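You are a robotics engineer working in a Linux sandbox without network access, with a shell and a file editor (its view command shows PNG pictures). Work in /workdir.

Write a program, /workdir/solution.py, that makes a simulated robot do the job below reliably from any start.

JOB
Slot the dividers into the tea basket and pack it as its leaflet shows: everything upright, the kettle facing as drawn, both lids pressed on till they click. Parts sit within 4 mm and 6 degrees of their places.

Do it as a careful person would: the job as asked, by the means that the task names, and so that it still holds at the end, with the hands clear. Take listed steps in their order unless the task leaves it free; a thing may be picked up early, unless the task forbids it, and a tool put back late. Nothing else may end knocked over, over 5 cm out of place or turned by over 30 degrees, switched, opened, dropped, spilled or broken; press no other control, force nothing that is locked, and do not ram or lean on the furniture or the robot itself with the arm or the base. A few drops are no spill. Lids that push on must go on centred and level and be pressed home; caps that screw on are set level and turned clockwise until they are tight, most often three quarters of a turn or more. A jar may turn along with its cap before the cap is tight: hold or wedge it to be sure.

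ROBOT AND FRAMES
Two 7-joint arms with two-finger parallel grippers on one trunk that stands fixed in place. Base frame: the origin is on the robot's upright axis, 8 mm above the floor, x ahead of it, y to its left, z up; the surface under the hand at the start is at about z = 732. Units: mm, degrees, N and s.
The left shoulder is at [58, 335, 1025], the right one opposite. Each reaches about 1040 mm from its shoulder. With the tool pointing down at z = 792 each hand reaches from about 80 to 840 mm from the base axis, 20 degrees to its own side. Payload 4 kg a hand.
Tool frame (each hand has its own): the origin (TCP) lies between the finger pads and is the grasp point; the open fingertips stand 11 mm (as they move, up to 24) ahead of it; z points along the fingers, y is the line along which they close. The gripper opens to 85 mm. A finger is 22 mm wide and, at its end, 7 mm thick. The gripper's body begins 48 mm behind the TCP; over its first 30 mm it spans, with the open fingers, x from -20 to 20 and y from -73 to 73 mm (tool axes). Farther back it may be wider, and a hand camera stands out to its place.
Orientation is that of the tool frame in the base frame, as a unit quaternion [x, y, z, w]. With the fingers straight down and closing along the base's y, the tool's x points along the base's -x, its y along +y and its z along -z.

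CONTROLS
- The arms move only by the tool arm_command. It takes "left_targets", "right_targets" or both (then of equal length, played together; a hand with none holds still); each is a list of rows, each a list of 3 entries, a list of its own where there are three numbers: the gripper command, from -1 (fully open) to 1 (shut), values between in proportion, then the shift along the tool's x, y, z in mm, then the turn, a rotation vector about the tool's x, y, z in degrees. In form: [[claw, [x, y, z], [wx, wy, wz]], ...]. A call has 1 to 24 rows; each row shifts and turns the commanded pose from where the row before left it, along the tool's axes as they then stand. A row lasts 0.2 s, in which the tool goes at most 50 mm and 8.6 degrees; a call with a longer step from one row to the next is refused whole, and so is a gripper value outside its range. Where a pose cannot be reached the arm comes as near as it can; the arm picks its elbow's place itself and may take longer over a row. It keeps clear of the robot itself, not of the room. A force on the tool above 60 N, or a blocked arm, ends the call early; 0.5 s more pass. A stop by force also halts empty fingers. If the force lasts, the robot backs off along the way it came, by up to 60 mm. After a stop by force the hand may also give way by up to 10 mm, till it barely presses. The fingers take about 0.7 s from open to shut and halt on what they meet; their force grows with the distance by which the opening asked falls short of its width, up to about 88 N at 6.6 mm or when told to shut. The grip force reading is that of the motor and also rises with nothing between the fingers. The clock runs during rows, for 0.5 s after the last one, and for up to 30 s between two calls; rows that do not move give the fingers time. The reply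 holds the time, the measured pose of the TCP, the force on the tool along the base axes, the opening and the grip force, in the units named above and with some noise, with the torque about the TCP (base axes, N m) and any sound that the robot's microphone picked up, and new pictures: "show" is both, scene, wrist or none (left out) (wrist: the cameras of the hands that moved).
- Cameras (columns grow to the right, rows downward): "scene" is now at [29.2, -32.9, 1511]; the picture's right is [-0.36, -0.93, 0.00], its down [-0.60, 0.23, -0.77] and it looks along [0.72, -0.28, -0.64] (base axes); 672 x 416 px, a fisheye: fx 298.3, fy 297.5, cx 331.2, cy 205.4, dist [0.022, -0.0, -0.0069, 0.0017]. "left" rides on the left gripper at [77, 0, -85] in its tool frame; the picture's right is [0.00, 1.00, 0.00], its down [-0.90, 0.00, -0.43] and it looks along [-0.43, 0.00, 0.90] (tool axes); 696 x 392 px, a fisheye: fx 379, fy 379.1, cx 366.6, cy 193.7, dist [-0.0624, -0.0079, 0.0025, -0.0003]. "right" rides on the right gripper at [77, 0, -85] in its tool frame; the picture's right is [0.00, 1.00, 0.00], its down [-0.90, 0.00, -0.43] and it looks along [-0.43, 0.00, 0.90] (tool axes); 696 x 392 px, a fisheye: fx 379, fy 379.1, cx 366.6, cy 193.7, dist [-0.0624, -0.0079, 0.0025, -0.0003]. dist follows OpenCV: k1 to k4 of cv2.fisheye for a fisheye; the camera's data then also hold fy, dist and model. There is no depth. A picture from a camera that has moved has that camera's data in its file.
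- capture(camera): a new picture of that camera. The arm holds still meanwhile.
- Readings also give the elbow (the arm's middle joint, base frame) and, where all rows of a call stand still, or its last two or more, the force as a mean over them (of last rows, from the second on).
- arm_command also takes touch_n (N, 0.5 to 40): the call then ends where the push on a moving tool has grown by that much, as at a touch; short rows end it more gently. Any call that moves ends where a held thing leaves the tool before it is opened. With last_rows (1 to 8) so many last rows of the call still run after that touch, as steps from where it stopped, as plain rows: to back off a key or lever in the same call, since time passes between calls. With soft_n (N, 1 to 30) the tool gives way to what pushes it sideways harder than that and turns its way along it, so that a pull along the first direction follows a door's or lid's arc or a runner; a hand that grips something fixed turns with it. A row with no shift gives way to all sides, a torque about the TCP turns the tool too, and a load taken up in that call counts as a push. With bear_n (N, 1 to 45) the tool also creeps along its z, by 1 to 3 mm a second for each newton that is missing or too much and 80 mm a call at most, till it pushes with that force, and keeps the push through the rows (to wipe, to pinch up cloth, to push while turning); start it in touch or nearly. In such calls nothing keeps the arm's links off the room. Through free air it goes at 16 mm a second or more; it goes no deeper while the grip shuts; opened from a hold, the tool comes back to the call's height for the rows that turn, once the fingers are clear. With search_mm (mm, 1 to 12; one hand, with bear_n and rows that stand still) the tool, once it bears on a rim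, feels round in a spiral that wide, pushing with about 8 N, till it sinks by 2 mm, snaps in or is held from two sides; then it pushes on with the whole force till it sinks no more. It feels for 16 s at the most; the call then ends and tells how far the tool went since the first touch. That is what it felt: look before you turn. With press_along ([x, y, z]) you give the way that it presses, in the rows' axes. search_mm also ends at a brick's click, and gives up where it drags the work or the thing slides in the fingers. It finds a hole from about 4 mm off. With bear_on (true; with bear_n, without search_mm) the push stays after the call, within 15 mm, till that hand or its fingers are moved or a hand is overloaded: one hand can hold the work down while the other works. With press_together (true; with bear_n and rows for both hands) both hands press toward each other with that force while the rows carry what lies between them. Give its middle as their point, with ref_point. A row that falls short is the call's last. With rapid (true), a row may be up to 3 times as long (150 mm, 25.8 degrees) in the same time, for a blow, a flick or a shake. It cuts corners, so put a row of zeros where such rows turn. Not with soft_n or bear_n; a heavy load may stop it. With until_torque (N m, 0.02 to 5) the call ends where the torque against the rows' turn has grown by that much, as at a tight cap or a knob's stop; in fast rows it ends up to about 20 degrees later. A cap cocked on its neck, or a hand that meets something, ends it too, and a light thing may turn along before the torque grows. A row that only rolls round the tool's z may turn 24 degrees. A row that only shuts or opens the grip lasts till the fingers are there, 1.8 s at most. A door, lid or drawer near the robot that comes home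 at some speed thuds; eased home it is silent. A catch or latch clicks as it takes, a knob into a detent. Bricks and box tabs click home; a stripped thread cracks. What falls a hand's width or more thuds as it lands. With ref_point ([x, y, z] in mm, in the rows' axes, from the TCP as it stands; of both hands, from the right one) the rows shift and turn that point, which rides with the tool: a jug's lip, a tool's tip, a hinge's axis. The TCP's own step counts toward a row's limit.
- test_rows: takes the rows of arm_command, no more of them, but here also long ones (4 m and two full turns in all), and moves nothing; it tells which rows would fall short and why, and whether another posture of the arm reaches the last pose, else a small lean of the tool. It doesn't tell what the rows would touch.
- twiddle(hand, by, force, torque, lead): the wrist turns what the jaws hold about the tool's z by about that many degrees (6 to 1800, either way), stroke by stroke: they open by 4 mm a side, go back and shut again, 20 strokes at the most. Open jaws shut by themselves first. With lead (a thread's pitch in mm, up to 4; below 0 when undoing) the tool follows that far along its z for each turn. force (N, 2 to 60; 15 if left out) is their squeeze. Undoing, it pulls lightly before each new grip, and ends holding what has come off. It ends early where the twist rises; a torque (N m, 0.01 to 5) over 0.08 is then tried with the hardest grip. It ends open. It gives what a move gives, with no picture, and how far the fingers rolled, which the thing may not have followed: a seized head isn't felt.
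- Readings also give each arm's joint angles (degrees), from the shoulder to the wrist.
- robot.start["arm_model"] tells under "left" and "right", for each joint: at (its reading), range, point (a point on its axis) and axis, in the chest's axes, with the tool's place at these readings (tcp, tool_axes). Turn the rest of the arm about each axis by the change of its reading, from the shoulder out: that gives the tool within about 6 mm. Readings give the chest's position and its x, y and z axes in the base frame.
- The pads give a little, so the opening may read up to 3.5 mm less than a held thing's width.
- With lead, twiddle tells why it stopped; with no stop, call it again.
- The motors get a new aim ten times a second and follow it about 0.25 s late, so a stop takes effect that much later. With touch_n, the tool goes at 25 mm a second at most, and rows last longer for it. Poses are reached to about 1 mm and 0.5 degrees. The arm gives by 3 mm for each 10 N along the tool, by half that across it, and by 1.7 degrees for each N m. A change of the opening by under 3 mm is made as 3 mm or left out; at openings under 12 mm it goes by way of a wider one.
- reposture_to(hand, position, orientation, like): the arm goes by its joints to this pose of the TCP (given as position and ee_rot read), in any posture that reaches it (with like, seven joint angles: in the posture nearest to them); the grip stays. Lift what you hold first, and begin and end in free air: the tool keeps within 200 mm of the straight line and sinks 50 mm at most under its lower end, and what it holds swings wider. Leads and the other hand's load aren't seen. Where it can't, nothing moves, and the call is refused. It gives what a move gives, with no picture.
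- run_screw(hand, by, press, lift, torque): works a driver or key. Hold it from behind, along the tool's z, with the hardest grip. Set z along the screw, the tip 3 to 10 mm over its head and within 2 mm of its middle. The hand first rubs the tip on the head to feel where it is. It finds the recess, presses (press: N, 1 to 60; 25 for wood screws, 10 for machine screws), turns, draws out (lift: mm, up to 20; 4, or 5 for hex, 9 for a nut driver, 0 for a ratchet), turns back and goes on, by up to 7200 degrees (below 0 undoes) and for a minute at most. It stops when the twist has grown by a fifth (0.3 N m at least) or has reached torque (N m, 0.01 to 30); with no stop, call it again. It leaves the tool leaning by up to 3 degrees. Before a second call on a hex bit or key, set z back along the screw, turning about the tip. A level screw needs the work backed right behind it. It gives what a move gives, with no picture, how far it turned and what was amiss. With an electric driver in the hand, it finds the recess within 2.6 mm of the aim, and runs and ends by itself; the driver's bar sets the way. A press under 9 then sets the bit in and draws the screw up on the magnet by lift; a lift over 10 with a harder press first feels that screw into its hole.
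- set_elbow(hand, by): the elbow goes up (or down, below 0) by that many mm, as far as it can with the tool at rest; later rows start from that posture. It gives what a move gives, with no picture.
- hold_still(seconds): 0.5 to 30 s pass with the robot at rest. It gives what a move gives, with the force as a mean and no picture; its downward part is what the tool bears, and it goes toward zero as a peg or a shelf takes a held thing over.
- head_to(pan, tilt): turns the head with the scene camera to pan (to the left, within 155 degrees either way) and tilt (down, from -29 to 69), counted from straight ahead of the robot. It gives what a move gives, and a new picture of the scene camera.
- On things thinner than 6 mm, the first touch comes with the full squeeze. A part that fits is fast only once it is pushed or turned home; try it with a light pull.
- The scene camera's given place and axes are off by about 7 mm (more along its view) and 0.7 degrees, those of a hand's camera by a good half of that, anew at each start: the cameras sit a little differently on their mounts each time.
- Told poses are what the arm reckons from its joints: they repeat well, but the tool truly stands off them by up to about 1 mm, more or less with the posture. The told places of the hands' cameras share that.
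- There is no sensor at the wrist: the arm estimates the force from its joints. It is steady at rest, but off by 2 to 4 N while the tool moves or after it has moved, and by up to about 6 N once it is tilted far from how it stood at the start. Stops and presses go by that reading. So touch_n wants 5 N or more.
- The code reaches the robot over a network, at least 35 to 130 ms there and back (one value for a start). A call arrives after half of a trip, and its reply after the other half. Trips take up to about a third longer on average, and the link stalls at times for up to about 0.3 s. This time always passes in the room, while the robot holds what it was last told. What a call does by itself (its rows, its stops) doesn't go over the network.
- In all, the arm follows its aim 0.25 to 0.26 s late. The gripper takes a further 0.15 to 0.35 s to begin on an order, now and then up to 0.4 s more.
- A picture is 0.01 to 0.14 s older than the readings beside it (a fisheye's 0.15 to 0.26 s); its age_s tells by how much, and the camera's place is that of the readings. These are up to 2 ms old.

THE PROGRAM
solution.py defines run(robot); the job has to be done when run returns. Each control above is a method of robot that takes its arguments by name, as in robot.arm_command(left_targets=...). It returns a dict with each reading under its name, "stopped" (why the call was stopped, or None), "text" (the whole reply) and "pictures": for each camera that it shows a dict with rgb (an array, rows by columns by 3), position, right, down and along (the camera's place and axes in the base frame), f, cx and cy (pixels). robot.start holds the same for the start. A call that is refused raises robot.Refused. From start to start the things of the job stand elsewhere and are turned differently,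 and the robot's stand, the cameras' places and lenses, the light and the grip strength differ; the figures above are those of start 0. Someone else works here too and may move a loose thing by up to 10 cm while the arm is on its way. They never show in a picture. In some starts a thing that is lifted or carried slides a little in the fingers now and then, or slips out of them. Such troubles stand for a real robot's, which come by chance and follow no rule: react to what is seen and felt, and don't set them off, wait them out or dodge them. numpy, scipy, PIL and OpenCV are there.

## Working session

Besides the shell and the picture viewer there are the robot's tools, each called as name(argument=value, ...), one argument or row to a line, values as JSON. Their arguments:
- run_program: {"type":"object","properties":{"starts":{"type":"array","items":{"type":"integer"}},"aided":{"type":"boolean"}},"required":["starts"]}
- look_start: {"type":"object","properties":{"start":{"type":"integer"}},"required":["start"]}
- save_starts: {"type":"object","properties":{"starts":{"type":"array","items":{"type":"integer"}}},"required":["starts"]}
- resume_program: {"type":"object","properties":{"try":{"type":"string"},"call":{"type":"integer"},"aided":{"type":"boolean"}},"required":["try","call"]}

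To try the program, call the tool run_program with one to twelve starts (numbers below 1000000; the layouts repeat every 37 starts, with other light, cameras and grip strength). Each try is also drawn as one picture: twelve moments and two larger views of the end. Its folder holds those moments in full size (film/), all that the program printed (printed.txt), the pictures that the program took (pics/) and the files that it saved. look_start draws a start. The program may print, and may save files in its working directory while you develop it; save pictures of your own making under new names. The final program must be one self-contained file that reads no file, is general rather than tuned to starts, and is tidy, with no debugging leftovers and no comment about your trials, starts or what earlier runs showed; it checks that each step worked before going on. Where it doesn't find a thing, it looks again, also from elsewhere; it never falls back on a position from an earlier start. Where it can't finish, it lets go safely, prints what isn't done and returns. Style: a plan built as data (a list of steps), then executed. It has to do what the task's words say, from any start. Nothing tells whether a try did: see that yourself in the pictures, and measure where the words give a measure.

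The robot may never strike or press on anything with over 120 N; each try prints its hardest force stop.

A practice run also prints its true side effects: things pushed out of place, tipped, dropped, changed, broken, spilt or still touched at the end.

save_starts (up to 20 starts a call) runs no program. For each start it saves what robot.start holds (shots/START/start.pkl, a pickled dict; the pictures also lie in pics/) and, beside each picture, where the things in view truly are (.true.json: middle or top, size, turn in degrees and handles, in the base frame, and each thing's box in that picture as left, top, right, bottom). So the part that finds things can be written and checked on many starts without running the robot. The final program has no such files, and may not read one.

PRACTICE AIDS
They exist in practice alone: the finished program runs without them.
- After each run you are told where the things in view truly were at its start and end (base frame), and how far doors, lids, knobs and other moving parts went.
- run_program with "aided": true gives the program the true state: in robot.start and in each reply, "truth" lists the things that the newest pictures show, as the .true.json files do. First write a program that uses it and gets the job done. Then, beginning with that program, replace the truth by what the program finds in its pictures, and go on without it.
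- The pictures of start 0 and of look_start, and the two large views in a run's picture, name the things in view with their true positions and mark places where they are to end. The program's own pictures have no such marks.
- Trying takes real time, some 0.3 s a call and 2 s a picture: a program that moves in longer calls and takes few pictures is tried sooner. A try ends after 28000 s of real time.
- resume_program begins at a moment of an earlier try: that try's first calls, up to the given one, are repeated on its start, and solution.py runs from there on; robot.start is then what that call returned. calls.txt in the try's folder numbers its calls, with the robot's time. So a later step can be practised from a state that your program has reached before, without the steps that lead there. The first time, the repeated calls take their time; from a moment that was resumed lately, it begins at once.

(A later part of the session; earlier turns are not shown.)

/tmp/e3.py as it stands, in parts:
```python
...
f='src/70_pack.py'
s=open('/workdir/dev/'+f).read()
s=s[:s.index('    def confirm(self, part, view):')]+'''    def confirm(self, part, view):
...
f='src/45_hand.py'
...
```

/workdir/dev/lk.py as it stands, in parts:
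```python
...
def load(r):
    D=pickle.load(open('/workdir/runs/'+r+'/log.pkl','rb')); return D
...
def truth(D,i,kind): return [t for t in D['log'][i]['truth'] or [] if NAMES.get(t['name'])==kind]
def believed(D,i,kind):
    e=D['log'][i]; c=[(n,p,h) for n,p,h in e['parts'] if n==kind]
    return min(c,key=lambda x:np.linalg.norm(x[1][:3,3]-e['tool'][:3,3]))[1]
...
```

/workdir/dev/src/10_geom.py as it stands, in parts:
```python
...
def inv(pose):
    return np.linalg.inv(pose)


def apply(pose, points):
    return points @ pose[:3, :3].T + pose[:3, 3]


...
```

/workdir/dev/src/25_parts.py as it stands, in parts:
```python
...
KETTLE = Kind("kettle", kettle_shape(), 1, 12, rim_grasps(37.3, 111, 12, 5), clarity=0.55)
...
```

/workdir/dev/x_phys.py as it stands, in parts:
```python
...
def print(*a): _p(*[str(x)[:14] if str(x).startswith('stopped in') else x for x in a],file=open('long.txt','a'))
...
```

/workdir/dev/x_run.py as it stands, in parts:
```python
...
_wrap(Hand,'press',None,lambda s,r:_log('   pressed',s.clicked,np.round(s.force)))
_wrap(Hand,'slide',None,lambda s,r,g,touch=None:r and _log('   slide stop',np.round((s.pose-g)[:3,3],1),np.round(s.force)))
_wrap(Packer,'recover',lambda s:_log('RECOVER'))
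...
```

View /workdir/v/a.png

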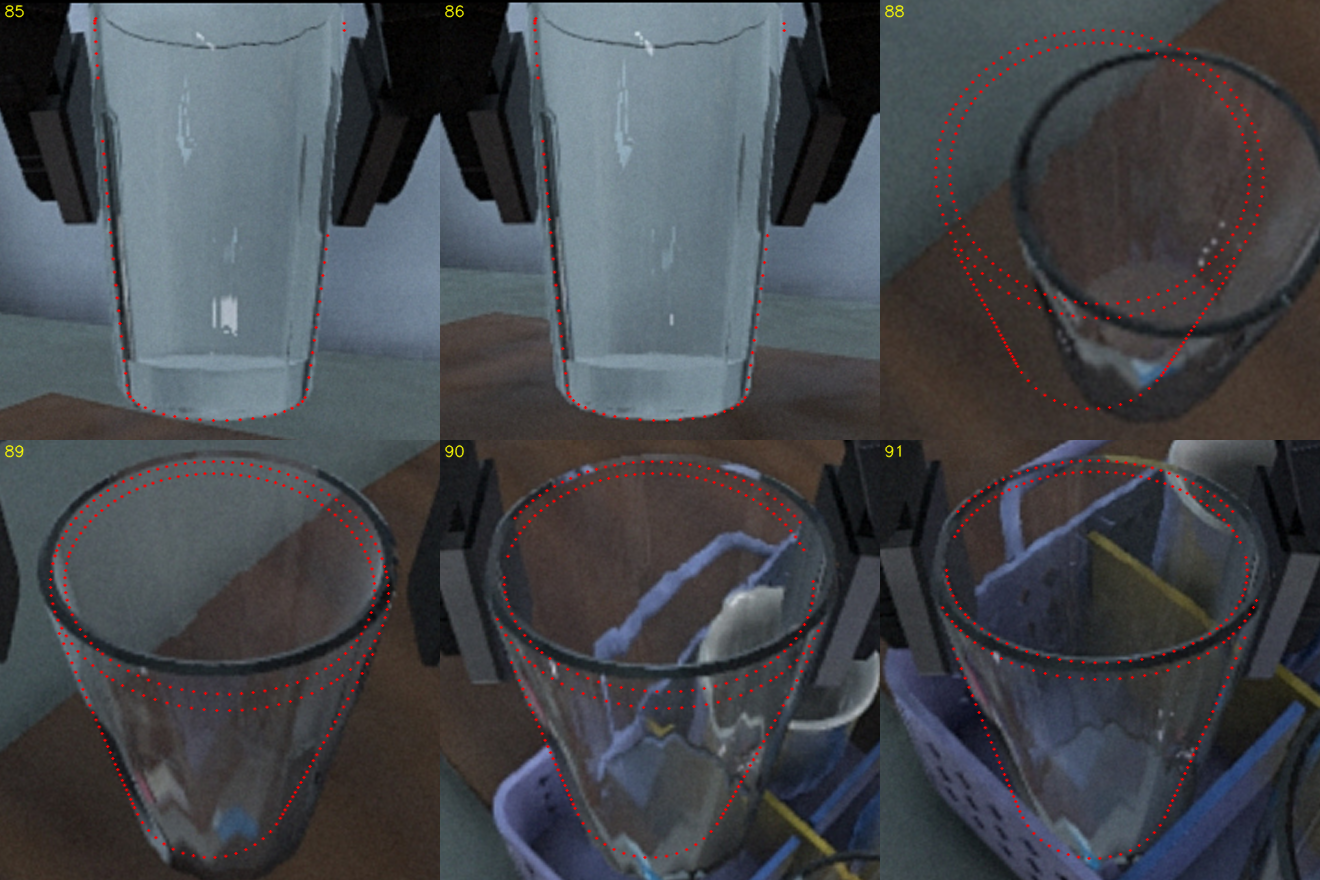

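```bash
cd /workdir/dev; export OMP_NUM_THREADS=1; for r in 27 5; do grep -h "slide stop\|down " ../runs/018_start$r/long.txt | sed 's/^c[0-9]* *//; s/slide stop/S/; s/down [a-z ]*/D/; s/  */ /g' | tr '\n' ' ' | sed 's/\(F \[[^]]*\]\)/\1\n/g'; done; python - <<'E'
from lk import *
for r in ['018_start%d'%s for s in (0,3,5,8,15,27)]+['017_start2']:
    D=load(r)
    for x in pickle.load(open('/tmp/ev_%s.pkl'%r,'rb')):
        if x[0]=='load' and x[3]=='kettle' and not x[4]:
            e=D['log'][x[2]]; p=believed(D,x[2],'kettle'); b=believed(D,x[2]-1,'kettle'); t=truth(D,x[2]-1,'kettle')[0]
            print(r,'side',(inv(p)@e['tool'])[:2,3].round(),'err before',((apply(b,KETTLE.shape.middle)-t['centre'])@b[:3,:3]).round(1),'held',[(f[1]@p[:3,:3]).round(1) for f in x[5][:2]],x[5][0][2])
E
```

```text
D[-0.5 1.5 -0.1] F [-2. 1. 7.]
 S [-0.2 0. 3.9] [2. 1. 1.] D[-0.2 -0.3 0.2] F [2. 1. 1.]
 S [ 0.3 -0.2 3.6] [0. 1. 1.] D[ 1.1 -0. -0.4] F [0. 1. 1.]
 D[ 0.7 0.1 -0.3] F [0. 0. 4.]
 D[ 1.1 0.3 -0.2] F [-1. -0. 2.]
 D[0.8 1.3 0.3] F [-2. -2. 6.]
 D[ 1.5 -2.1 0.1] F [-0. 2. 4.]
 D[0.4 0.2 0.8] F [-2. -1. 6.]
 S [ 0.8 -0.2 4.4] [-1. -1. 1.] D[0.8 0. 0.1] F [-1. -1. 1.]
 S [0.1 0.4 3.8] [-3. 0. 0.] D[ 0.3 0.5 -0.2] F [-3. 0. 0.]
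 D[ 1.7 -4.1 1.8] F [1. 1. 6.]
 S [0.8 0.5 5. ] [-3. -0. 1.] D[ 0.6 -0.1 0.8] F [-2. 0. 0.]
 S [0.7 0. 4.3] [-1. -0. 0.] D[0.3 0.4 0.5] F [-2. -0. 0.]
 S [-0.1 -1.2 5.9] [-0. 1. -1.] D[0.2 0.4 2.3] F [-1. 1. -1.]
 S [-0.3 -0.2 5. ] [0. 1. 2.] D[0. 0. 1.] F [0. 1. 1.]
 D[ 0.1 -1.4 -0.6] F [ 1. -1. 7.]
 D[ 0.9 -1.2 -0.5] F [-1. 0. 6.]
 D[ 0.8 -0.5 -0.5] F [-0. -1. 6.]
 D[-0.1 -0.6 -0.8] F [-0. -2. 4.]
 D[ 1.6 -1.5 -0.3] F [ 2. -3. 5.]
 S [-0.2 -0.5 4. ] [ 1. -3. 1.] D[-0.7 -0.1 0. ] F [ 1. -3. 1.]
 D[ 1.2 0.5 -0.8] F [ 0. -1. 6.]
 S [ 0.2 -0.2 3.7] [ 0. -1. 2.] D[ 0.3 -0. -0.4] F [ 0. -1. 2.]
 D[ 0.5 1.8 -0.6] F [0. 0. 5.]
 S [-0.4 0.1 5.2] [ 1. -0. 2.] D[-0. 0.5 1.2] F [ 1. -0. 2.]
 S [ 0.2 -0.1 21.3] [ 1. -1. 2.] S [-0.2 -0.5 -2.2] [ 2. 0. -1.] S [0.3 0.5 4. ] [ 0. -2. 2.] D[-0.2 1.8 -0.2] F [ 0. -2. 2.]
 D[ 0.7 -0.8 -0.1] F [ 3. -1. 5.]
 D[ 0.5 -0. -0.5] F [-1. -0. 4.]
 S [-0.2 0.5 3.1] [2. 2. 1.] D[-0.1 0.7 -0.9] F [2. 2. 1.]
 D[ 1.7 1. -0.4] F [-0. -1. 4.]
 S [ 0.2 -0.4 3.9] [ 2. -0. 0.] D[ 0.2 -0. -0. ] F [ 2. -1. -1.]
 D[ 0.6 -0.2 0.6] F [-1. -1. 7.]
 018_start0 side [34.  0.] err before [0.1 1.3 0.3] held [array([-0.9,  2.1,  0.9]), array([0.2, 1.5, 0.8])] 0
018_start3 side [34.  1.] err before [-0.   0.8 -0.5] held [array([-1.6,  1.1,  0.7]), array([-0.2,  1.1,  0.3])] 0
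018_start5 side [34.  1.] err before [0.6 1.1 1. ] held [array([-1.9,  1.1,  1.5]), array([-0.4,  1. ,  1.1])] 0
018_start8 side [-34.   1.] err before [0.5 1.1 1. ] held [array([1.2, 0.8, 0.6]), array([ 0.2,  0.9, -0.5])] 1
018_start15 side [-34.   0.] err before [0.5 1.2 0.9] held [array([1.6, 1.6, 1. ]), array([0.6, 1.6, 1.1])] 0
018_start27 side [-34.   3.] err before [-0.3 -0.  -0.9] held [array([-0.9,  1.2, -0.7]), array([-0.4,  1.5,  0.6])] 1
017_start2 side [34.  1.] err before [-0.   1.   0.6] held [array([-1.6,  1.9,  1.8]), array([-0.2,  1.6,  0.8])] 1
```

```bash
cd /workdir; ls dev dev/src; wc -l dev/src/*; cat dev/build.sh
```

```text
dev:
all.sh
all1.txt
build.sh
bundle.pkl
bundle.py
cal7.pkl
chk.py
dbg.py
ev.py
ev2.py
joint.py
kin0.py
kin1.py
lib0.py
lk.py
m.py
mont.py
o1.txt
o2.txt
old
rect.py
sim.py
src
sub.py
summ.py
summ.txt
t.py
t1.py
t10.py
t11.py
t12.py
t2.py
t3.py
t4.py
t5.py
t6.py
t7.py
t8.py
t9.py
t_arm.py
t_cal.py
t_cal2.py
t_rect.py
t_shapes.py
trk.py
x_e1.py
x_geo.py
x_grip.py
x_log.py
x_phys.py
x_run.py
x_survey.py

dev/src:
00_head.py
10_geom.py
20_shape.py
25_parts.py
30_vision.py
40_arm.py
42_room.py
45_hand.py
48_find.py
50_survey.py
60_choose.py
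70_pack.py
   22 dev/src/00_head.py
   67 dev/src/10_geom.py
  162 dev/src/20_shape.py
  207 dev/src/25_parts.py
  266 dev/src/30_vision.py
   98 dev/src/40_arm.py
   89 dev/src/42_room.py
  247 dev/src/45_hand.py
  113 dev/src/48_find.py
  188 dev/src/50_survey.py
   89 dev/src/60_choose.py
  231 dev/src/70_pack.py
 1779 total
#!/bin/bash
cd /workdir/dev; cat src/*.py "$@" > ../solution.py; python -m py_compile ../solution.py && wc -l ../solution.py
```

```bash
cd /workdir/dev; cat src/70_pack.py
```

```text
# ---------------------------------------------------------------- packing

ATTEMPTS = 10
NEAT, TOLERATED, NEAR = (3, 4), (4, 6), (16, 35)
FEELERS = [(0, 0), (2, 0), (-2, 0), (0, 2), (0, -2), (4, 0), (-4, 0)]


def within(part, goal, tolerance):
    """Whether a part is at a place, to within so many mm and degrees."""
    local, period = inv(goal) @ part.pose, 360 / part.kind.symmetry
    twist = 0 if part.kind.symmetry == ROUND else abs((heading(local) + period / 2) % period - period / 2)
    off = np.linalg.norm(apply(local, part.shape.middle) - part.shape.middle)
    return off < tolerance[0] and max(tilt(local), twist) < tolerance[1]


class Packer:
    """Carries out the steps of the plan, checks each and mends what goes wrong."""

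    def __init__(self, robot):
        self.room = Room()
        self.hands = [Hand(robot, name, self.room) for name in ("left", "right")]
        self.surveyor = Surveyor(robot, self.room)
        self.clicked, self.focus = set(), None

    def work(self, plan):
        """Do the steps in their order, look the result over, and redo what is amiss."""
        self.persist(lambda attempt: self.surveyor.ready, self.surveyor.get_bearings)
        for _ in range(3):
            for step in plan:
                self.persist(lambda attempt: self.done(step, NEAT if attempt < 3 else TOLERATED),
                             lambda: self.advance(step))
            self.surveyor.look_again(middle(self.room.one(BASKET)))
            if not self.undone(plan):
                return

    def persist(self, finished, action):
        """Repeat an action till it has had its effect, taking stock after each mishap."""
        trouble, shaken = Trouble("a part keeps ending up out of place"), False
        for attempt in range(ATTEMPTS):
            try:
                if shaken:
                    self.recover()
                    shaken = False
                if finished(attempt):
                    return
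                action()
            except Trouble as mishap:
                trouble, shaken = mishap, True
        if shaken or not finished(ATTEMPTS):
            raise trouble

    def goal(self, step):
        return self.room.one(step.on).pose @ step.place

    def occupant(self, step, tolerance=NEAR):
        parts = [part for part in self.room.of(step.kind) if part.carrier not in self.hands and self.room.of(step.on)]
        return next((part for part in parts if within(part, self.goal(step), tolerance)), None)

    def done(self, step, tolerance):
        if step.clicks:
            return step in self.clicked and self.occupant(step) is not None
        return self.occupant(step, tolerance) is not None

    def undone(self, plan):
        return [step for step in plan if not self.done(step, TOLERATED)]

    def advance(self, step):
        """Move a part to the step's place, or else to where it can be taken there from."""
        room, carrier = self.room, self.room.one(step.on)
        self.clicked.discard(step)
        placed = [self.occupant(other) for other in PLAN[:PLAN.index(step)]]
        parts = [part for part in room.of(step.kind) if part not in placed]
        parts = [part for part in parts if part.carrier in self.hands or part is self.occupant(step)] or parts
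        if not parts:
            self.focus = None
            raise Trouble(f"the {step.kind.name} is not to be found")
        vacant = [self.goal(other) for other in PLAN if other.kind is step.kind and not self.occupant(other)]
        move = self.cheapest(parts, [self.goal(step)], upright=True) or self.cheapest(parts, vacant, upright=True)
        if move is None:
            move, carrier = self.detour(parts), room.one(BOARD)
        place = inv(carrier.pose) @ move.goal
        try:
            if not move.hand.load:
                self.pick(move)
            self.put(move.hand, carrier, place, step.clicks and carrier.kind is step.on)
        except Trouble:
            move.hand.setbacks.append(move.hand.aim)
            raise
        if step.clicks and move.hand.clicked:
            self.clicked.add(step)

    def cheapest(self, parts, goals, upright=False):
        moves = []
        for part in parts:
            if part.carrier in self.hands:
                moves.append(best_landing(self.room, part.carrier, goals))
            elif not (part.fallen and upright):
                holds = part.kind.side_grasps if part.fallen else part.kind.top_grasps
                moves.append(best_move(self.room, part, holds, goals))
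        return min(filter(None, moves), key=lambda move: move.cost, default=None)

    def detour(self, parts):
        """A move that puts one of the parts where it is easier to take: upright, or else lying on a free spot."""
        for part in parts:
            spots = free_spots(self.room, part)
            upright = [spot @ yaw for spot in spots for yaw in yaws(part.kind.symmetry)[::2]]
            move = self.cheapest([part], [part.origin] if part.kind in DIVIDERS else upright)
            if move is None or move.cost > AWKWARD and part.fallen and part.carrier is None:
                move = self.cheapest([part], beds(self.room, part, spots)) or move
            if move:
                return move
        self.focus = middle(parts[0])
        raise Trouble(f"there is no way to move the {parts[0].kind.name}")

    def confirm(self, part, view):
        if not refit(part, [view], self.room):
            self.focus = middle(part)
            raise Trouble(f"the {part.kind.name} is not where it was")

    def pick(self, move):
        room, hand, part, grasp = self.room, move.hand, move.part, move.grasp
        self.focus, hand.aim = middle(part), part.pose @ grasp.pose
        hand.set_gap(85)
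        hand.go(part.pose @ grasp.pose @ shift(z=-HOVER))
        self.confirm(part, hand.look())
        tool = part.pose @ grasp.pose
        play = min((20, 14, RELEASE), key=lambda play: tightness(room, part, tool, grasp.width, play) + 20 / play)
        hand.set_gap(opening(grasp.width, play))
        hand.settle(tool @ shift(z=-HOVER))
        stopped = hand.slide(tool, touch=8)
        if stopped and difference(hand.pose, tool)[0] > 3:
            raise Trouble(f"something is in the way at the {part.kind.name}")
        if not stopped:
            hand.settle(tool)
        if fit(part, [hand.look()], LEVEL, room.screening(part))[0] < GONE * part.kind.clarity:
            raise Trouble(f"the {part.kind.name} is not between the fingers")
        hand.set_gap(grasp.width - part.kind.squeeze)
        hand.rest(2)
        if not hand.grips:
            raise Trouble(f"the fingers missed the {part.kind.name}")
        hand.grasp = grasp
        part.set(hand.pose @ inv(grasp.pose), hand)
        if hand.slide(shift(z=HOVER) @ hand.pose) or not hand.grips:
            raise Trouble(f"the {part.kind.name} did not come up")

    def put(self, hand, carrier, place, clicks):
        part, width = hand.load, hand.grasp.width
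        hand.clicked = False
        self.lower(hand, carrier, place, 5.5 if clicks else 12)
        if clicks:
            hand.press()
        part.set(carrier.pose @ place, carrier)
        tool = hand.pose
        hand.set_gap(opening(width, RELEASE))
        hand.slide(tool @ shift(z=-HOVER))
        hand.set_gap(85)
        self.confirm(part, hand.look())
        if clicks and not hand.clicked and within(part, carrier.pose @ place, TOLERATED):
            hand.set_gap(width - 28)
            hand.slide(tool, touch=6)
            hand.press()
            hand.slide(tool @ shift(z=-HOVER))
        if clicks and not hand.clicked:
            raise Trouble(f"the {part.kind.name} does not click")

    def lower(self, hand, carrier, place, short):
        """Bring the load down till it rests at most so far short of its place, feeling about if it catches."""
        room, part = self.room, hand.load

        def tool():
            return carrier.pose @ place @ inv(part.local)

        def check():
            view = hand.look()
            if not hand.grips:
                raise Trouble(f"the {part.kind.name} has slipped out")
            if carrier.kind is not BOARD:
                self.confirm(room.one(BASKET), view)

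        self.focus, hand.aim = (carrier.pose @ place)[:3, 3], tool()
        rise = next((rise for rise in range(30, 200, 10)
                     if room.gaps(apply(shift(z=rise) @ tool(), hand.cloud()), [part]).min() > 12), 200)
        hand.go(shift(z=rise) @ tool())
        for offset in FEELERS:
            check()
            aim = shift(*(carrier.pose @ place)[:3, :2] @ offset) @ tool()
            hand.settle(shift(z=rise) @ aim)
            if not hand.slide(shift(z=4) @ aim, touch=8):
                hand.slide(shift(z=-4) @ aim, touch=6)
            if (hand.pose - aim)[2, 3] < short:
                return check()
            hand.slide(shift(z=rise) @ aim)
        raise Trouble(f"the {part.kind.name} does not go into its place")

    def recover(self):
        """Draw the hands back after a mishap, and find out how things stand."""
        for hand in self.hands:
            hand.rest()
            if hand.load and not hand.grips:
                self.focus = at_height(hand.pose, self.room.one(BOARD).pose[2, 3] + 30)[:3, 3]
                self.room.parts.remove(hand.load)
            hand.withdraw()
        if self.surveyor.ready and self.focus is not None:
            self.surveyor.look_again(self.focus)
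        elif self.surveyor.ready:
            self.surveyor.search_everywhere()

    def let_go(self):
        """Set down what is still held, and take the hands away."""
        for hand in self.hands:
            with contextlib.suppress(Trouble):
                if hand.load:
                    board = self.room.one(BOARD)
                    self.put(hand, board, inv(board.pose) @ self.detour([hand.load]).goal, False)
            with contextlib.suppress(Trouble):
                if hand.load:
                    hand.slide(at_height(hand.pose, self.room.one(BOARD).pose[2, 3]), touch=8)
                    hand.load.set(hand.load.pose)
                hand.withdraw()
                hand.park()


def run(robot):
    packer = Packer(robot)
    try:
        packer.work(PLAN)
    except Trouble as trouble:
        print(f"Stopped: {trouble}.")
    packer.let_go()
    undone = [step.kind.name for step in packer.undone(PLAN)]
    print("Not done: " + ", ".join(undone) + "." if undone else "The basket is packed.")
```

```bash
cd /workdir/dev; cat src/00_head.py src/10_geom.py src/25_parts.py src/42_room.py
```

```text
"""Pack the tea basket as its leaflet shows.

The parts are found by fitting edge models to the hand cameras' pictures. Each part is then
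moved by a planned grasp; one that has fallen over is first stood up on the board. Lengths
are in mm, angles in degrees, and poses are 4x4 matrices in the base frame unless noted.
"""
import contextlib
import functools
import itertools
from collections import namedtuple
from dataclasses import dataclass

import cv2
import numpy as np
from scipy.spatial import ConvexHull
from scipy.spatial.transform import Rotation


class Trouble(Exception):
    """A step went wrong in a way that another attempt may mend."""


# ---------------------------------------------------------------- poses

def shift(x=0.0, y=0.0, z=0.0):
    pose = np.eye(4)
    pose[:3, 3] = x, y, z
    return pose


def turn(x=0.0, y=0.0, z=0.0):
    """The pose that turns by this rotation vector."""
    pose = np.eye(4)
    pose[:3, :3] = cv2.Rodrigues(np.radians([x, y, z]))[0]
    return pose


def inv(pose):
    return np.linalg.inv(pose)


def apply(pose, points):
    return points @ pose[:3, :3].T + pose[:3, 3]


def swept(poses, points):
    """The points as they lie at each of the poses, all in one list."""
    poses = np.asarray(poses)
    return (points @ poses[:, :3, :3].transpose(0, 2, 1) + poses[:, None, :3, 3]).reshape(-1, 3)


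def unit(vectors):
    return vectors / (np.linalg.norm(vectors, axis=-1, keepdims=True) + 1e-12)


def rotation_vector(matrix):
    return Rotation.from_matrix(matrix[..., :3, :3]).as_rotvec(degrees=True)


def difference(a, b):
    """Distance and angle between two poses."""
    return np.linalg.norm(a[:3, 3] - b[:3, 3]), np.linalg.norm(rotation_vector(inv(a) @ b))


def heading(pose):
    return np.degrees(np.arctan2(pose[1, 0], pose[0, 0]))


def tilt(pose):
    return np.degrees(np.arccos(np.clip(pose[2, 2], -1, 1)))


def at_height(pose, z):
    return shift(z=z - pose[2, 3]) @ pose


def nudged(pose, twist, pivot):
    """The pose turned about the pivot by twist[3:] and shifted by twist[:3]."""
    return shift(*(pivot + twist[:3])) @ turn(*twist[3:]) @ shift(*-pivot) @ pose


def between(a, b, step=40.0):
    """Poses on the straight way from a (left out) to b."""
    distance, angle = difference(a, b)
    way, rotation = (b - a)[:3, 3], rotation_vector(inv(a) @ b)
    shares = np.linspace(0, 1, int(max(distance / step, angle / 4)) + 2)[1:]
    return [shift(*share * way) @ a @ turn(*share * rotation) for share in shares]


# ---------------------------------------------------------------- the gripper

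DOWN = turn(y=180)
CAMERA = shift(77, 0, -85) @ turn(y=-25.5)
LIGHT, DARK = (1, 1, 1), (-1, -1, -1)


def fingertip(gap):
    """How far the fingertips stand ahead of the TCP at this opening."""
    return np.sqrt(57.5 ** 2 - (gap / 2 - 5.7) ** 2) - 33


def finger_solids(gap):
    inner, tip = gap / 2, fingertip(gap)
    links = [(6, -80), (60 + gap / 7, -92), (60 + gap / 7, -66), (inner + 30, tip - 42),
             (inner + 12, tip - 37), (inner + 2, tip - 37)]
    finger = [box((-11, 11), (inner, inner + 7), (tip - 38, tip)),
              box((-7, 7), (inner + 7, inner + 12), (tip - 38, tip - 5)), apply(turn(z=90), plate(links, 36))]
    return [*finger, *(apply(turn(z=180), solid) for solid in finger), box((-24, 24), (-42, 42), (-105, -48))]


@functools.lru_cache(None)
def fingers(gap):
    """What of the gripper hides things from its own camera."""
    return Shape([Skin(solid) for solid in finger_solids(gap)], spacing=50)


@functools.lru_cache(None)
def gripper(gap):
    body = [lathe([(40, -150), (40, -100)], 12), lathe([(48, -230), (48, -145)], 12),
            box((30, 78), (-48, 48), (-168, -138)), box((62, 98), (-22, 22), (-120, -81))]
    return Shape([Skin(solid) for solid in finger_solids(gap) + body], spacing=50)


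def pads(gap):
    inner, tip = gap / 2 - 0.1, fingertip(gap)
    return Shape([Skin(box((-10.9, 10.9), (side * (inner + a), side * (inner + b)), (tip - 37.9, tip - 4.2)), tint)
                  for side in (1, -1) for a, b, tint in ((0, 1.5, DARK), (1.5, 6.6, (0, 0, 0)))], spacing=2)


# ---------------------------------------------------------------- the things

Grasp = namedtuple("Grasp", "pose width cost")

FLOOR = 4.0
STAND_FLOOR = 6.0
FIRM = 8
ROUND = 24


@dataclass(eq=False)
class Kind:
    name: str
    shape: Shape
    symmetry: int = 1           # turns about z that leave it alike
    squeeze: float = 0          # how far the pads are shut past its width
    top_grasps: tuple = ()
    side_grasps: tuple = ()
    rests: tuple = ()           # how it can lie when it has fallen over
    hue: tuple = None           # logarithms of its red and its blue over its green
    hue_from: float = 0         # the height from which on it has that hue
    clarity: float = 0.65       # how well its outline usually matches a picture


def alike(kind):
    """The turns that leave a thing of this kind as it was."""
    return [turn(z=360 * i / kind.symmetry) for i in range(kind.symmetry)]


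def grasps(points, width, yaws=(0,), pitches=(0, -15, 15, -30, 30), cost=0, pitch_cost=0.2):
    """Grasps that lay the pads on these points, the first ones preferred. Pitch 0 comes from the thing's top."""
    return [Grasp(shift(*point) @ turn(z=yaw) @ turn(y=180 + pitch) @ shift(z=10 - fingertip(width)), width,
                  cost + rank + abs(pitch) * pitch_cost)
            for rank, point in enumerate(points) for yaw in yaws for pitch in pitches]


def side_grasps(levels, width, yaws=(0,), offsets=(0,)):
    pitches = [sign * pitch for pitch in (45, 55, 35, 65, 90, 78, 102, 115, 130) for sign in (1, -1)]
    return grasps([(0, y, z) for z in levels for y in offsets], width, yaws, pitches, pitch_cost=0)


def rim_grasps(radius, z, slope, width):
    """Pinches of an open vessel's wall, on its two sides."""
    return [Grasp(turn(z=side) @ shift(radius, 0, z) @ turn(y=-slope) @ hold.pose, width, hold.cost)
            for side in (0, 180) for hold in grasps([(0, 0, 0)], width, (90, -90))]


def divider(name, half, tint, hue, low_notches=(), high_notches=()):
    outline = [(-half, 3), (3 - half, 0)]
    for x in low_notches:
        outline += [(x - 1.8, 0), (x - 1.8, 22), (x + 1.8, 22), (x + 1.8, 0)]
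    outline += [(half - 3, 0), (half, 3), (half, 43.8)]
    for x in high_notches:
        outline += [(x + 4, 43.8), (x + 1.8, 39), (x + 1.8, 22), (x - 1.8, 22), (x - 1.8, 39), (x - 4, 43.8)]
    outline += [(-half, 43.8)]
    holds = grasps([(x, 0, 32) for x in (56 - half, 40 - half, half - 56)], 3, pitches=(0, -15, 15, -30, 30, -45, 45))
    return Kind(name, Shape([Skin(plate(outline, 3.3), tint)]), 2, FIRM, holds, hue=hue, hue_from=30, clarity=0.5)


def basket_shape():
    purple = (-0.2, -0.8, 1)
    wall = np.array([rounded(139.6, 96.4, 9.7, 0), rounded(142.6, 99.4, 12.7, 0),
                     rounded(143, 100.1, 12.7, 52.2), rounded(140, 97.1, 9.7, 52.2)])
    handle = tube([(143, -56.4, 48.4), (160.1, -43.8, 52.6), (163.5, -36.8, 52.6),
                   (163.5, 36.8, 52.6), (160.1, 43.8, 52.6), (143, 56.4, 48.4)], 2.9, (0, 0, 1))
    half = [box((140, 143), (-96, 96), (0, 52.5)), box((-139, 139), (97, 100), (0, 52.5)),
            handle[:2], handle[1:5], handle[4:]]
    return Shape([Skin(rings, purple, False) for rings in (wall, handle, apply(turn(z=180), handle))],
                 half + [apply(turn(z=180), solid) for solid in half], spacing=4)


def ribs_shape():
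    """The slots that only the basket's end with the small cells has."""
    slots = [shift(68.5, 97), shift(68.5, -97) @ turn(z=180),
             shift(140, 32.7) @ turn(z=-90), shift(140, -32.7) @ turn(z=-90)]
    return Shape([Skin(apply(slot, box((2 * side, 4 * side), (-5, 0), (FLOOR, 42))))
                  for slot in slots for side in (1, -1)])


def cup_shape():
    body = lathe([(16.6, 0), (24.6, 10), (27.5, 22), (27.3, 36), (25.8, 56), (26.6, 66.1)])
    return Shape([Skin(body, LIGHT), Skin(lip(26.6, 66.1, 1.6), LIGHT)])


def glass_shape():
    body = lathe([(20.8, 0), (28.2, 84)])
    skins = [Skin(lathe([(15, 1.6), (20.8, 1.6), (28.3, 81)]), solid=False), Skin(lip(26.8, 84, 1.2), DARK, False)]
    return Shape(skins, [body], clear=True, aside=Shape([Skin(body)]))


def kettle_shape():
    body = lathe([(49.7, 0), (51.9, 30), (51.2, 55), (47.5, 80), (42.3, 103), (36.8, 121)])
    path = [(-46.5, 107.8), (-68, 109.3), (-77.6, 107.3), (-84, 102.3), (-86, 95.3),
            (-86, 39.6), (-84, 32.6), (-77.6, 27.6), (-71, 25.6), (-57, 20.6)]
    handle = tube([(0, y, z) for y, z in path], 7.1, (1, 0, 0))
    spout = np.array([[(-0.2, 44, 88), (0.2, 44, 88), (0, 47, 88)], [(-16.2, 35, 119), (16.2, 35, 119), (0, 63.7, 119)]])
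    return Shape([Skin(body), Skin(lip(36.8, 121, 1), LIGHT), Skin(handle, DARK, False), Skin(spout)],
                 [handle[:2], handle[1:5], handle[4:6], handle[5:9], handle[8:]], spacing=4)


def kettle_lid_shape():
    slate = (-1, -0.3, 0.3)
    return Shape([Skin(lathe([(38.4, 7.2), (38.4, 11.1), (17, 17.3)]), slate), Skin(lathe([(32, 0), (32, 7.2)]), slate),
                  Skin(lathe([(8, 17.3), (9.9, 27), (9.9, 31.1), (8.9, 32.1)], 24))])


BASKET = Kind("basket", basket_shape(), clarity=0.8)
RIBS = ribs_shape()
BOARD = Kind("board", Shape([Skin(box((-430, 430), (-160, 160), (-10, 0)), (1, -0.5, -0.5))], spacing=10))
TABLE = Kind("table", Shape([Skin(box((-2000, 2000), (-2000, 2000), (-100, -10)))], spacing=4000))
BASKET_FLOOR = Kind("basket floor", Shape([Skin(box((-140, 140), (-97, 97), (0, FLOOR)))], spacing=300))
SUPPORTS = (TABLE, BOARD, BASKET_FLOOR)
WALL = Kind("wall", Shape([Skin(plate([(0, -11), (1, -11), (1, -10), (0, -10)], 460), solid=False)],
                          [box((0, 300), (-1500, 1500), (-100, 1500))], clear=True, spacing=10))
LEAFLET = Kind("leaflet", Shape([Skin(apply(turn(x=-27), box((-210, 210), (0, 3), (1, 297))), LIGHT)], spacing=10))
TRUNK = Kind("robot's trunk", Shape([Skin(box((-200, 120), (-270, 270), (0, 1090)))], spacing=2000))
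STAND = Kind("divider stand", Shape([Skin(box((-40, 40), (-63, 63), (0, 18)))]))
WHITE = divider("white divider", 96.2, LIGHT, (-0.05, 0))
BLUE = divider("blue divider", 96.2, (-1, 0, 1), (-0.5, 0.35), high_notches=(32.7, -32.7))
YELLOW = divider("yellow divider", 70.2, (1, 1, -1), (0.1, -0.75), low_notches=(0,))
DIVIDERS = (WHITE, BLUE, YELLOW)
CUP = Kind("cup", cup_shape(), ROUND, 3.5, grasps([(0, 0, 58), (0, 0, 62)], 55), side_grasps((38, 46), 55),
           [turn(y=90)], (-0.1, 0.05))
GLASS = Kind("glass", glass_shape(), ROUND, 3.5, grasps([(0, 0, 72), (0, 0, 78)], 55),
             side_grasps((48, 58), 51) + grasps([(0, 0, 9)], 44, pitches=(95, -95, 115, -115), cost=4),
             [turn(y=85)], clarity=0.5)
TUB = Kind("sugar tub", Shape([Skin(squarish([(18, 6, 0), (22.2, 9.2, 1.5), (24.7, 11.4, 60.7)]), LIGHT)]), 4, 3.5,
           grasps([(0, 0, 57)], 49), side_grasps((34, 42), 47.5), [turn(y=87.7)], (-0.05, 0))
PINK_LID = Kind("pink lid", Shape([Skin(squarish([(27.7, 12.6, 0), (27.8, 12.6, 12.4)]), (1, -0.3, 0))]), 4, 4,
                grasps([(0, 0, 12.5), (0, 0, 15), (0, 0, 17)], 56), hue=(0.35, 0.2))
TISSUES = Kind("tissue pack", Shape([Skin(box((-25.6, 25.6), (-13.9, 13.9), (0, 79.5)))]), 2, 3,
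               grasps([(0, 0, 66), (0, 0, 74)], 28) + grasps([(0, 0, 70)], 52, (90,), cost=2),
               side_grasps((44, 54), 52, (90,), (5, -5)) + side_grasps((44, 54), 28), [turn(x=90), turn(y=90)],
               (-0.8, 0.45), hue_from=62)
KETTLE = Kind("kettle", kettle_shape(), 1, 12, rim_grasps(37.3, 111, 12, 5), clarity=0.55)
KETTLE_LID = Kind("kettle lid", kettle_lid_shape(), ROUND, 6, grasps([(0, 0, 29.5)], 19), hue=(-0.15, 0.15), clarity=0.42)


# ---------------------------------------------------------------- the plan

@dataclass(eq=False)
class Step:
    kind: Kind
    on: Kind
    place: np.ndarray
    clicks: bool = False


# Places are in the frame of what carries them. The basket's x points to its end with the small cells.
PLAN = [
    Step(WHITE, BASKET, shift(-4.5, 0, FLOOR) @ turn(z=90)),
    Step(BLUE, BASKET, shift(68.5, 0, FLOOR) @ turn(z=90)),
    Step(YELLOW, BASKET, shift(68.5, 32.7, FLOOR)),
    Step(YELLOW, BASKET, shift(68.5, -32.7, FLOOR)),
    Step(CUP, BASKET, shift(32, 0, FLOOR)),
    Step(CUP, BASKET, shift(105, 0, FLOOR)),
    Step(TUB, BASKET, shift(32, -65.6, FLOOR)),
    Step(PINK_LID, TUB, shift(z=52.4), clicks=True),
    Step(TISSUES, BASKET, shift(105, -65.6, FLOOR)),
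    Step(GLASS, BASKET, shift(32, 65.6, FLOOR)),
    Step(GLASS, BASKET, shift(105, 65.6, FLOOR)),
    Step(KETTLE, BASKET, shift(-73, 15.5, FLOOR)),
    Step(KETTLE_LID, KETTLE, shift(z=114), clicks=True),
]
PACKED = list(dict.fromkeys(step.kind for step in PLAN))


# ---------------------------------------------------------------- the room

FAR = 25.0
CLOSEST_WALL = shift(y=-510, z=750) @ turn(z=-90)


class Part:
    """A thing in the room, found at origin. It rides with its carrier, if it has one."""

    def __init__(self, kind, pose, carrier=None):
        self.kind, self.shape, self.origin = kind, kind.shape, pose
        self.set(pose, carrier)

    def set(self, pose, carrier=None):
        self.carrier = carrier
        self.local = pose if carrier is None else inv(carrier.pose) @ pose

    @property
    def pose(self):
        return self.local if self.carrier is None else self.carrier.pose @ self.local

    @property
    def fallen(self):
        return tilt(self.pose) > 35


class Room:
    """What is known to be where."""

    def __init__(self):
        self.parts, self.hands = [Part(TRUNK, np.eye(4)), Part(WALL, CLOSEST_WALL)], []

    def add(self, kind, pose, carrier=None):
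        self.parts.append(Part(kind, pose, carrier))
        return self.parts[-1]

    def of(self, *kinds):
        return [part for part in self.parts if part.kind in kinds]

    def one(self, kind):
        if not self.of(kind):
            raise Trouble(f"the {kind.name} is not to be seen")
        return self.of(kind)[0]

    def missing(self):
        """The kinds of which the plan needs more than are known."""
        return [kind for kind in PACKED if len(self.of(kind)) < sum(step.kind is kind for step in PLAN)]

    def screening(self, *left_out):
        """The things at rest that may hide others."""
        left_out = [*left_out, *self.of(*SUPPORTS, WALL, TRUNK)]
        return [part for part in self.parts if part not in left_out and part.carrier not in self.hands]

    def skyline(self, start, end):
        """The top of the loose things that stand, or may have been moved, under the way between two points."""
        way = np.linspace(start[:2], end[:2], 20)
        loose = [part for part in self.screening() if part.kind in (BASKET, *PACKED) and part.carrier is None]
        return max((heights(part)[1] for part in loose
                    if np.linalg.norm(way - middle(part)[:2], axis=1).min() < part.shape.radius + 150), default=0)

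    def ground(self, point):
        """The height of the surface under a point."""
        below = [part for part in self.of(*SUPPORTS)
                 if (np.abs(apply(inv(part.pose), point)[:2]) < part.shape.corners.max(0)[:2]).all()]
        return max(heights(part)[1] for part in below)

    def gaps(self, points, left_out=()):
        """The distance of a set of points from each thing, up to FAR."""
        gaps, low, high = np.full(len(self.parts), FAR), points.min(0), points.max(0)
        for i, part in enumerate(self.parts):
            corners = apply(part.pose, part.shape.corners)
            start, end = corners.min(0) - FAR, corners.max(0) + FAR
            if part not in left_out and (start < high).all() and (end > low).all():
                near = points[points[:, 2] < end[2]]
                near = near[((near > start) & (near < end)).all(1)]
                gaps[i] = part.shape.distance(apply(inv(part.pose), near)).min(initial=FAR)
        return gaps

    def arm_room(self, hand, angles):
        """How far each posture keeps the arm off the wall, the leaflet, the trunk and the other, parked arm."""
        points = hand.arm.skeleton(angles)
        other = next(other for other in self.hands if other is not hand)
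        room = np.linalg.norm(points[:, :, None] - other.at_rest, axis=3).min((1, 2)) - 170
        for part in self.of(WALL, LEAFLET, TRUNK):
            distances = part.shape.distance(apply(inv(part.pose), points[:, :4]))
            room = np.minimum(room, (distances - [90, 60, 68, 50]).min(1))
        return room
```

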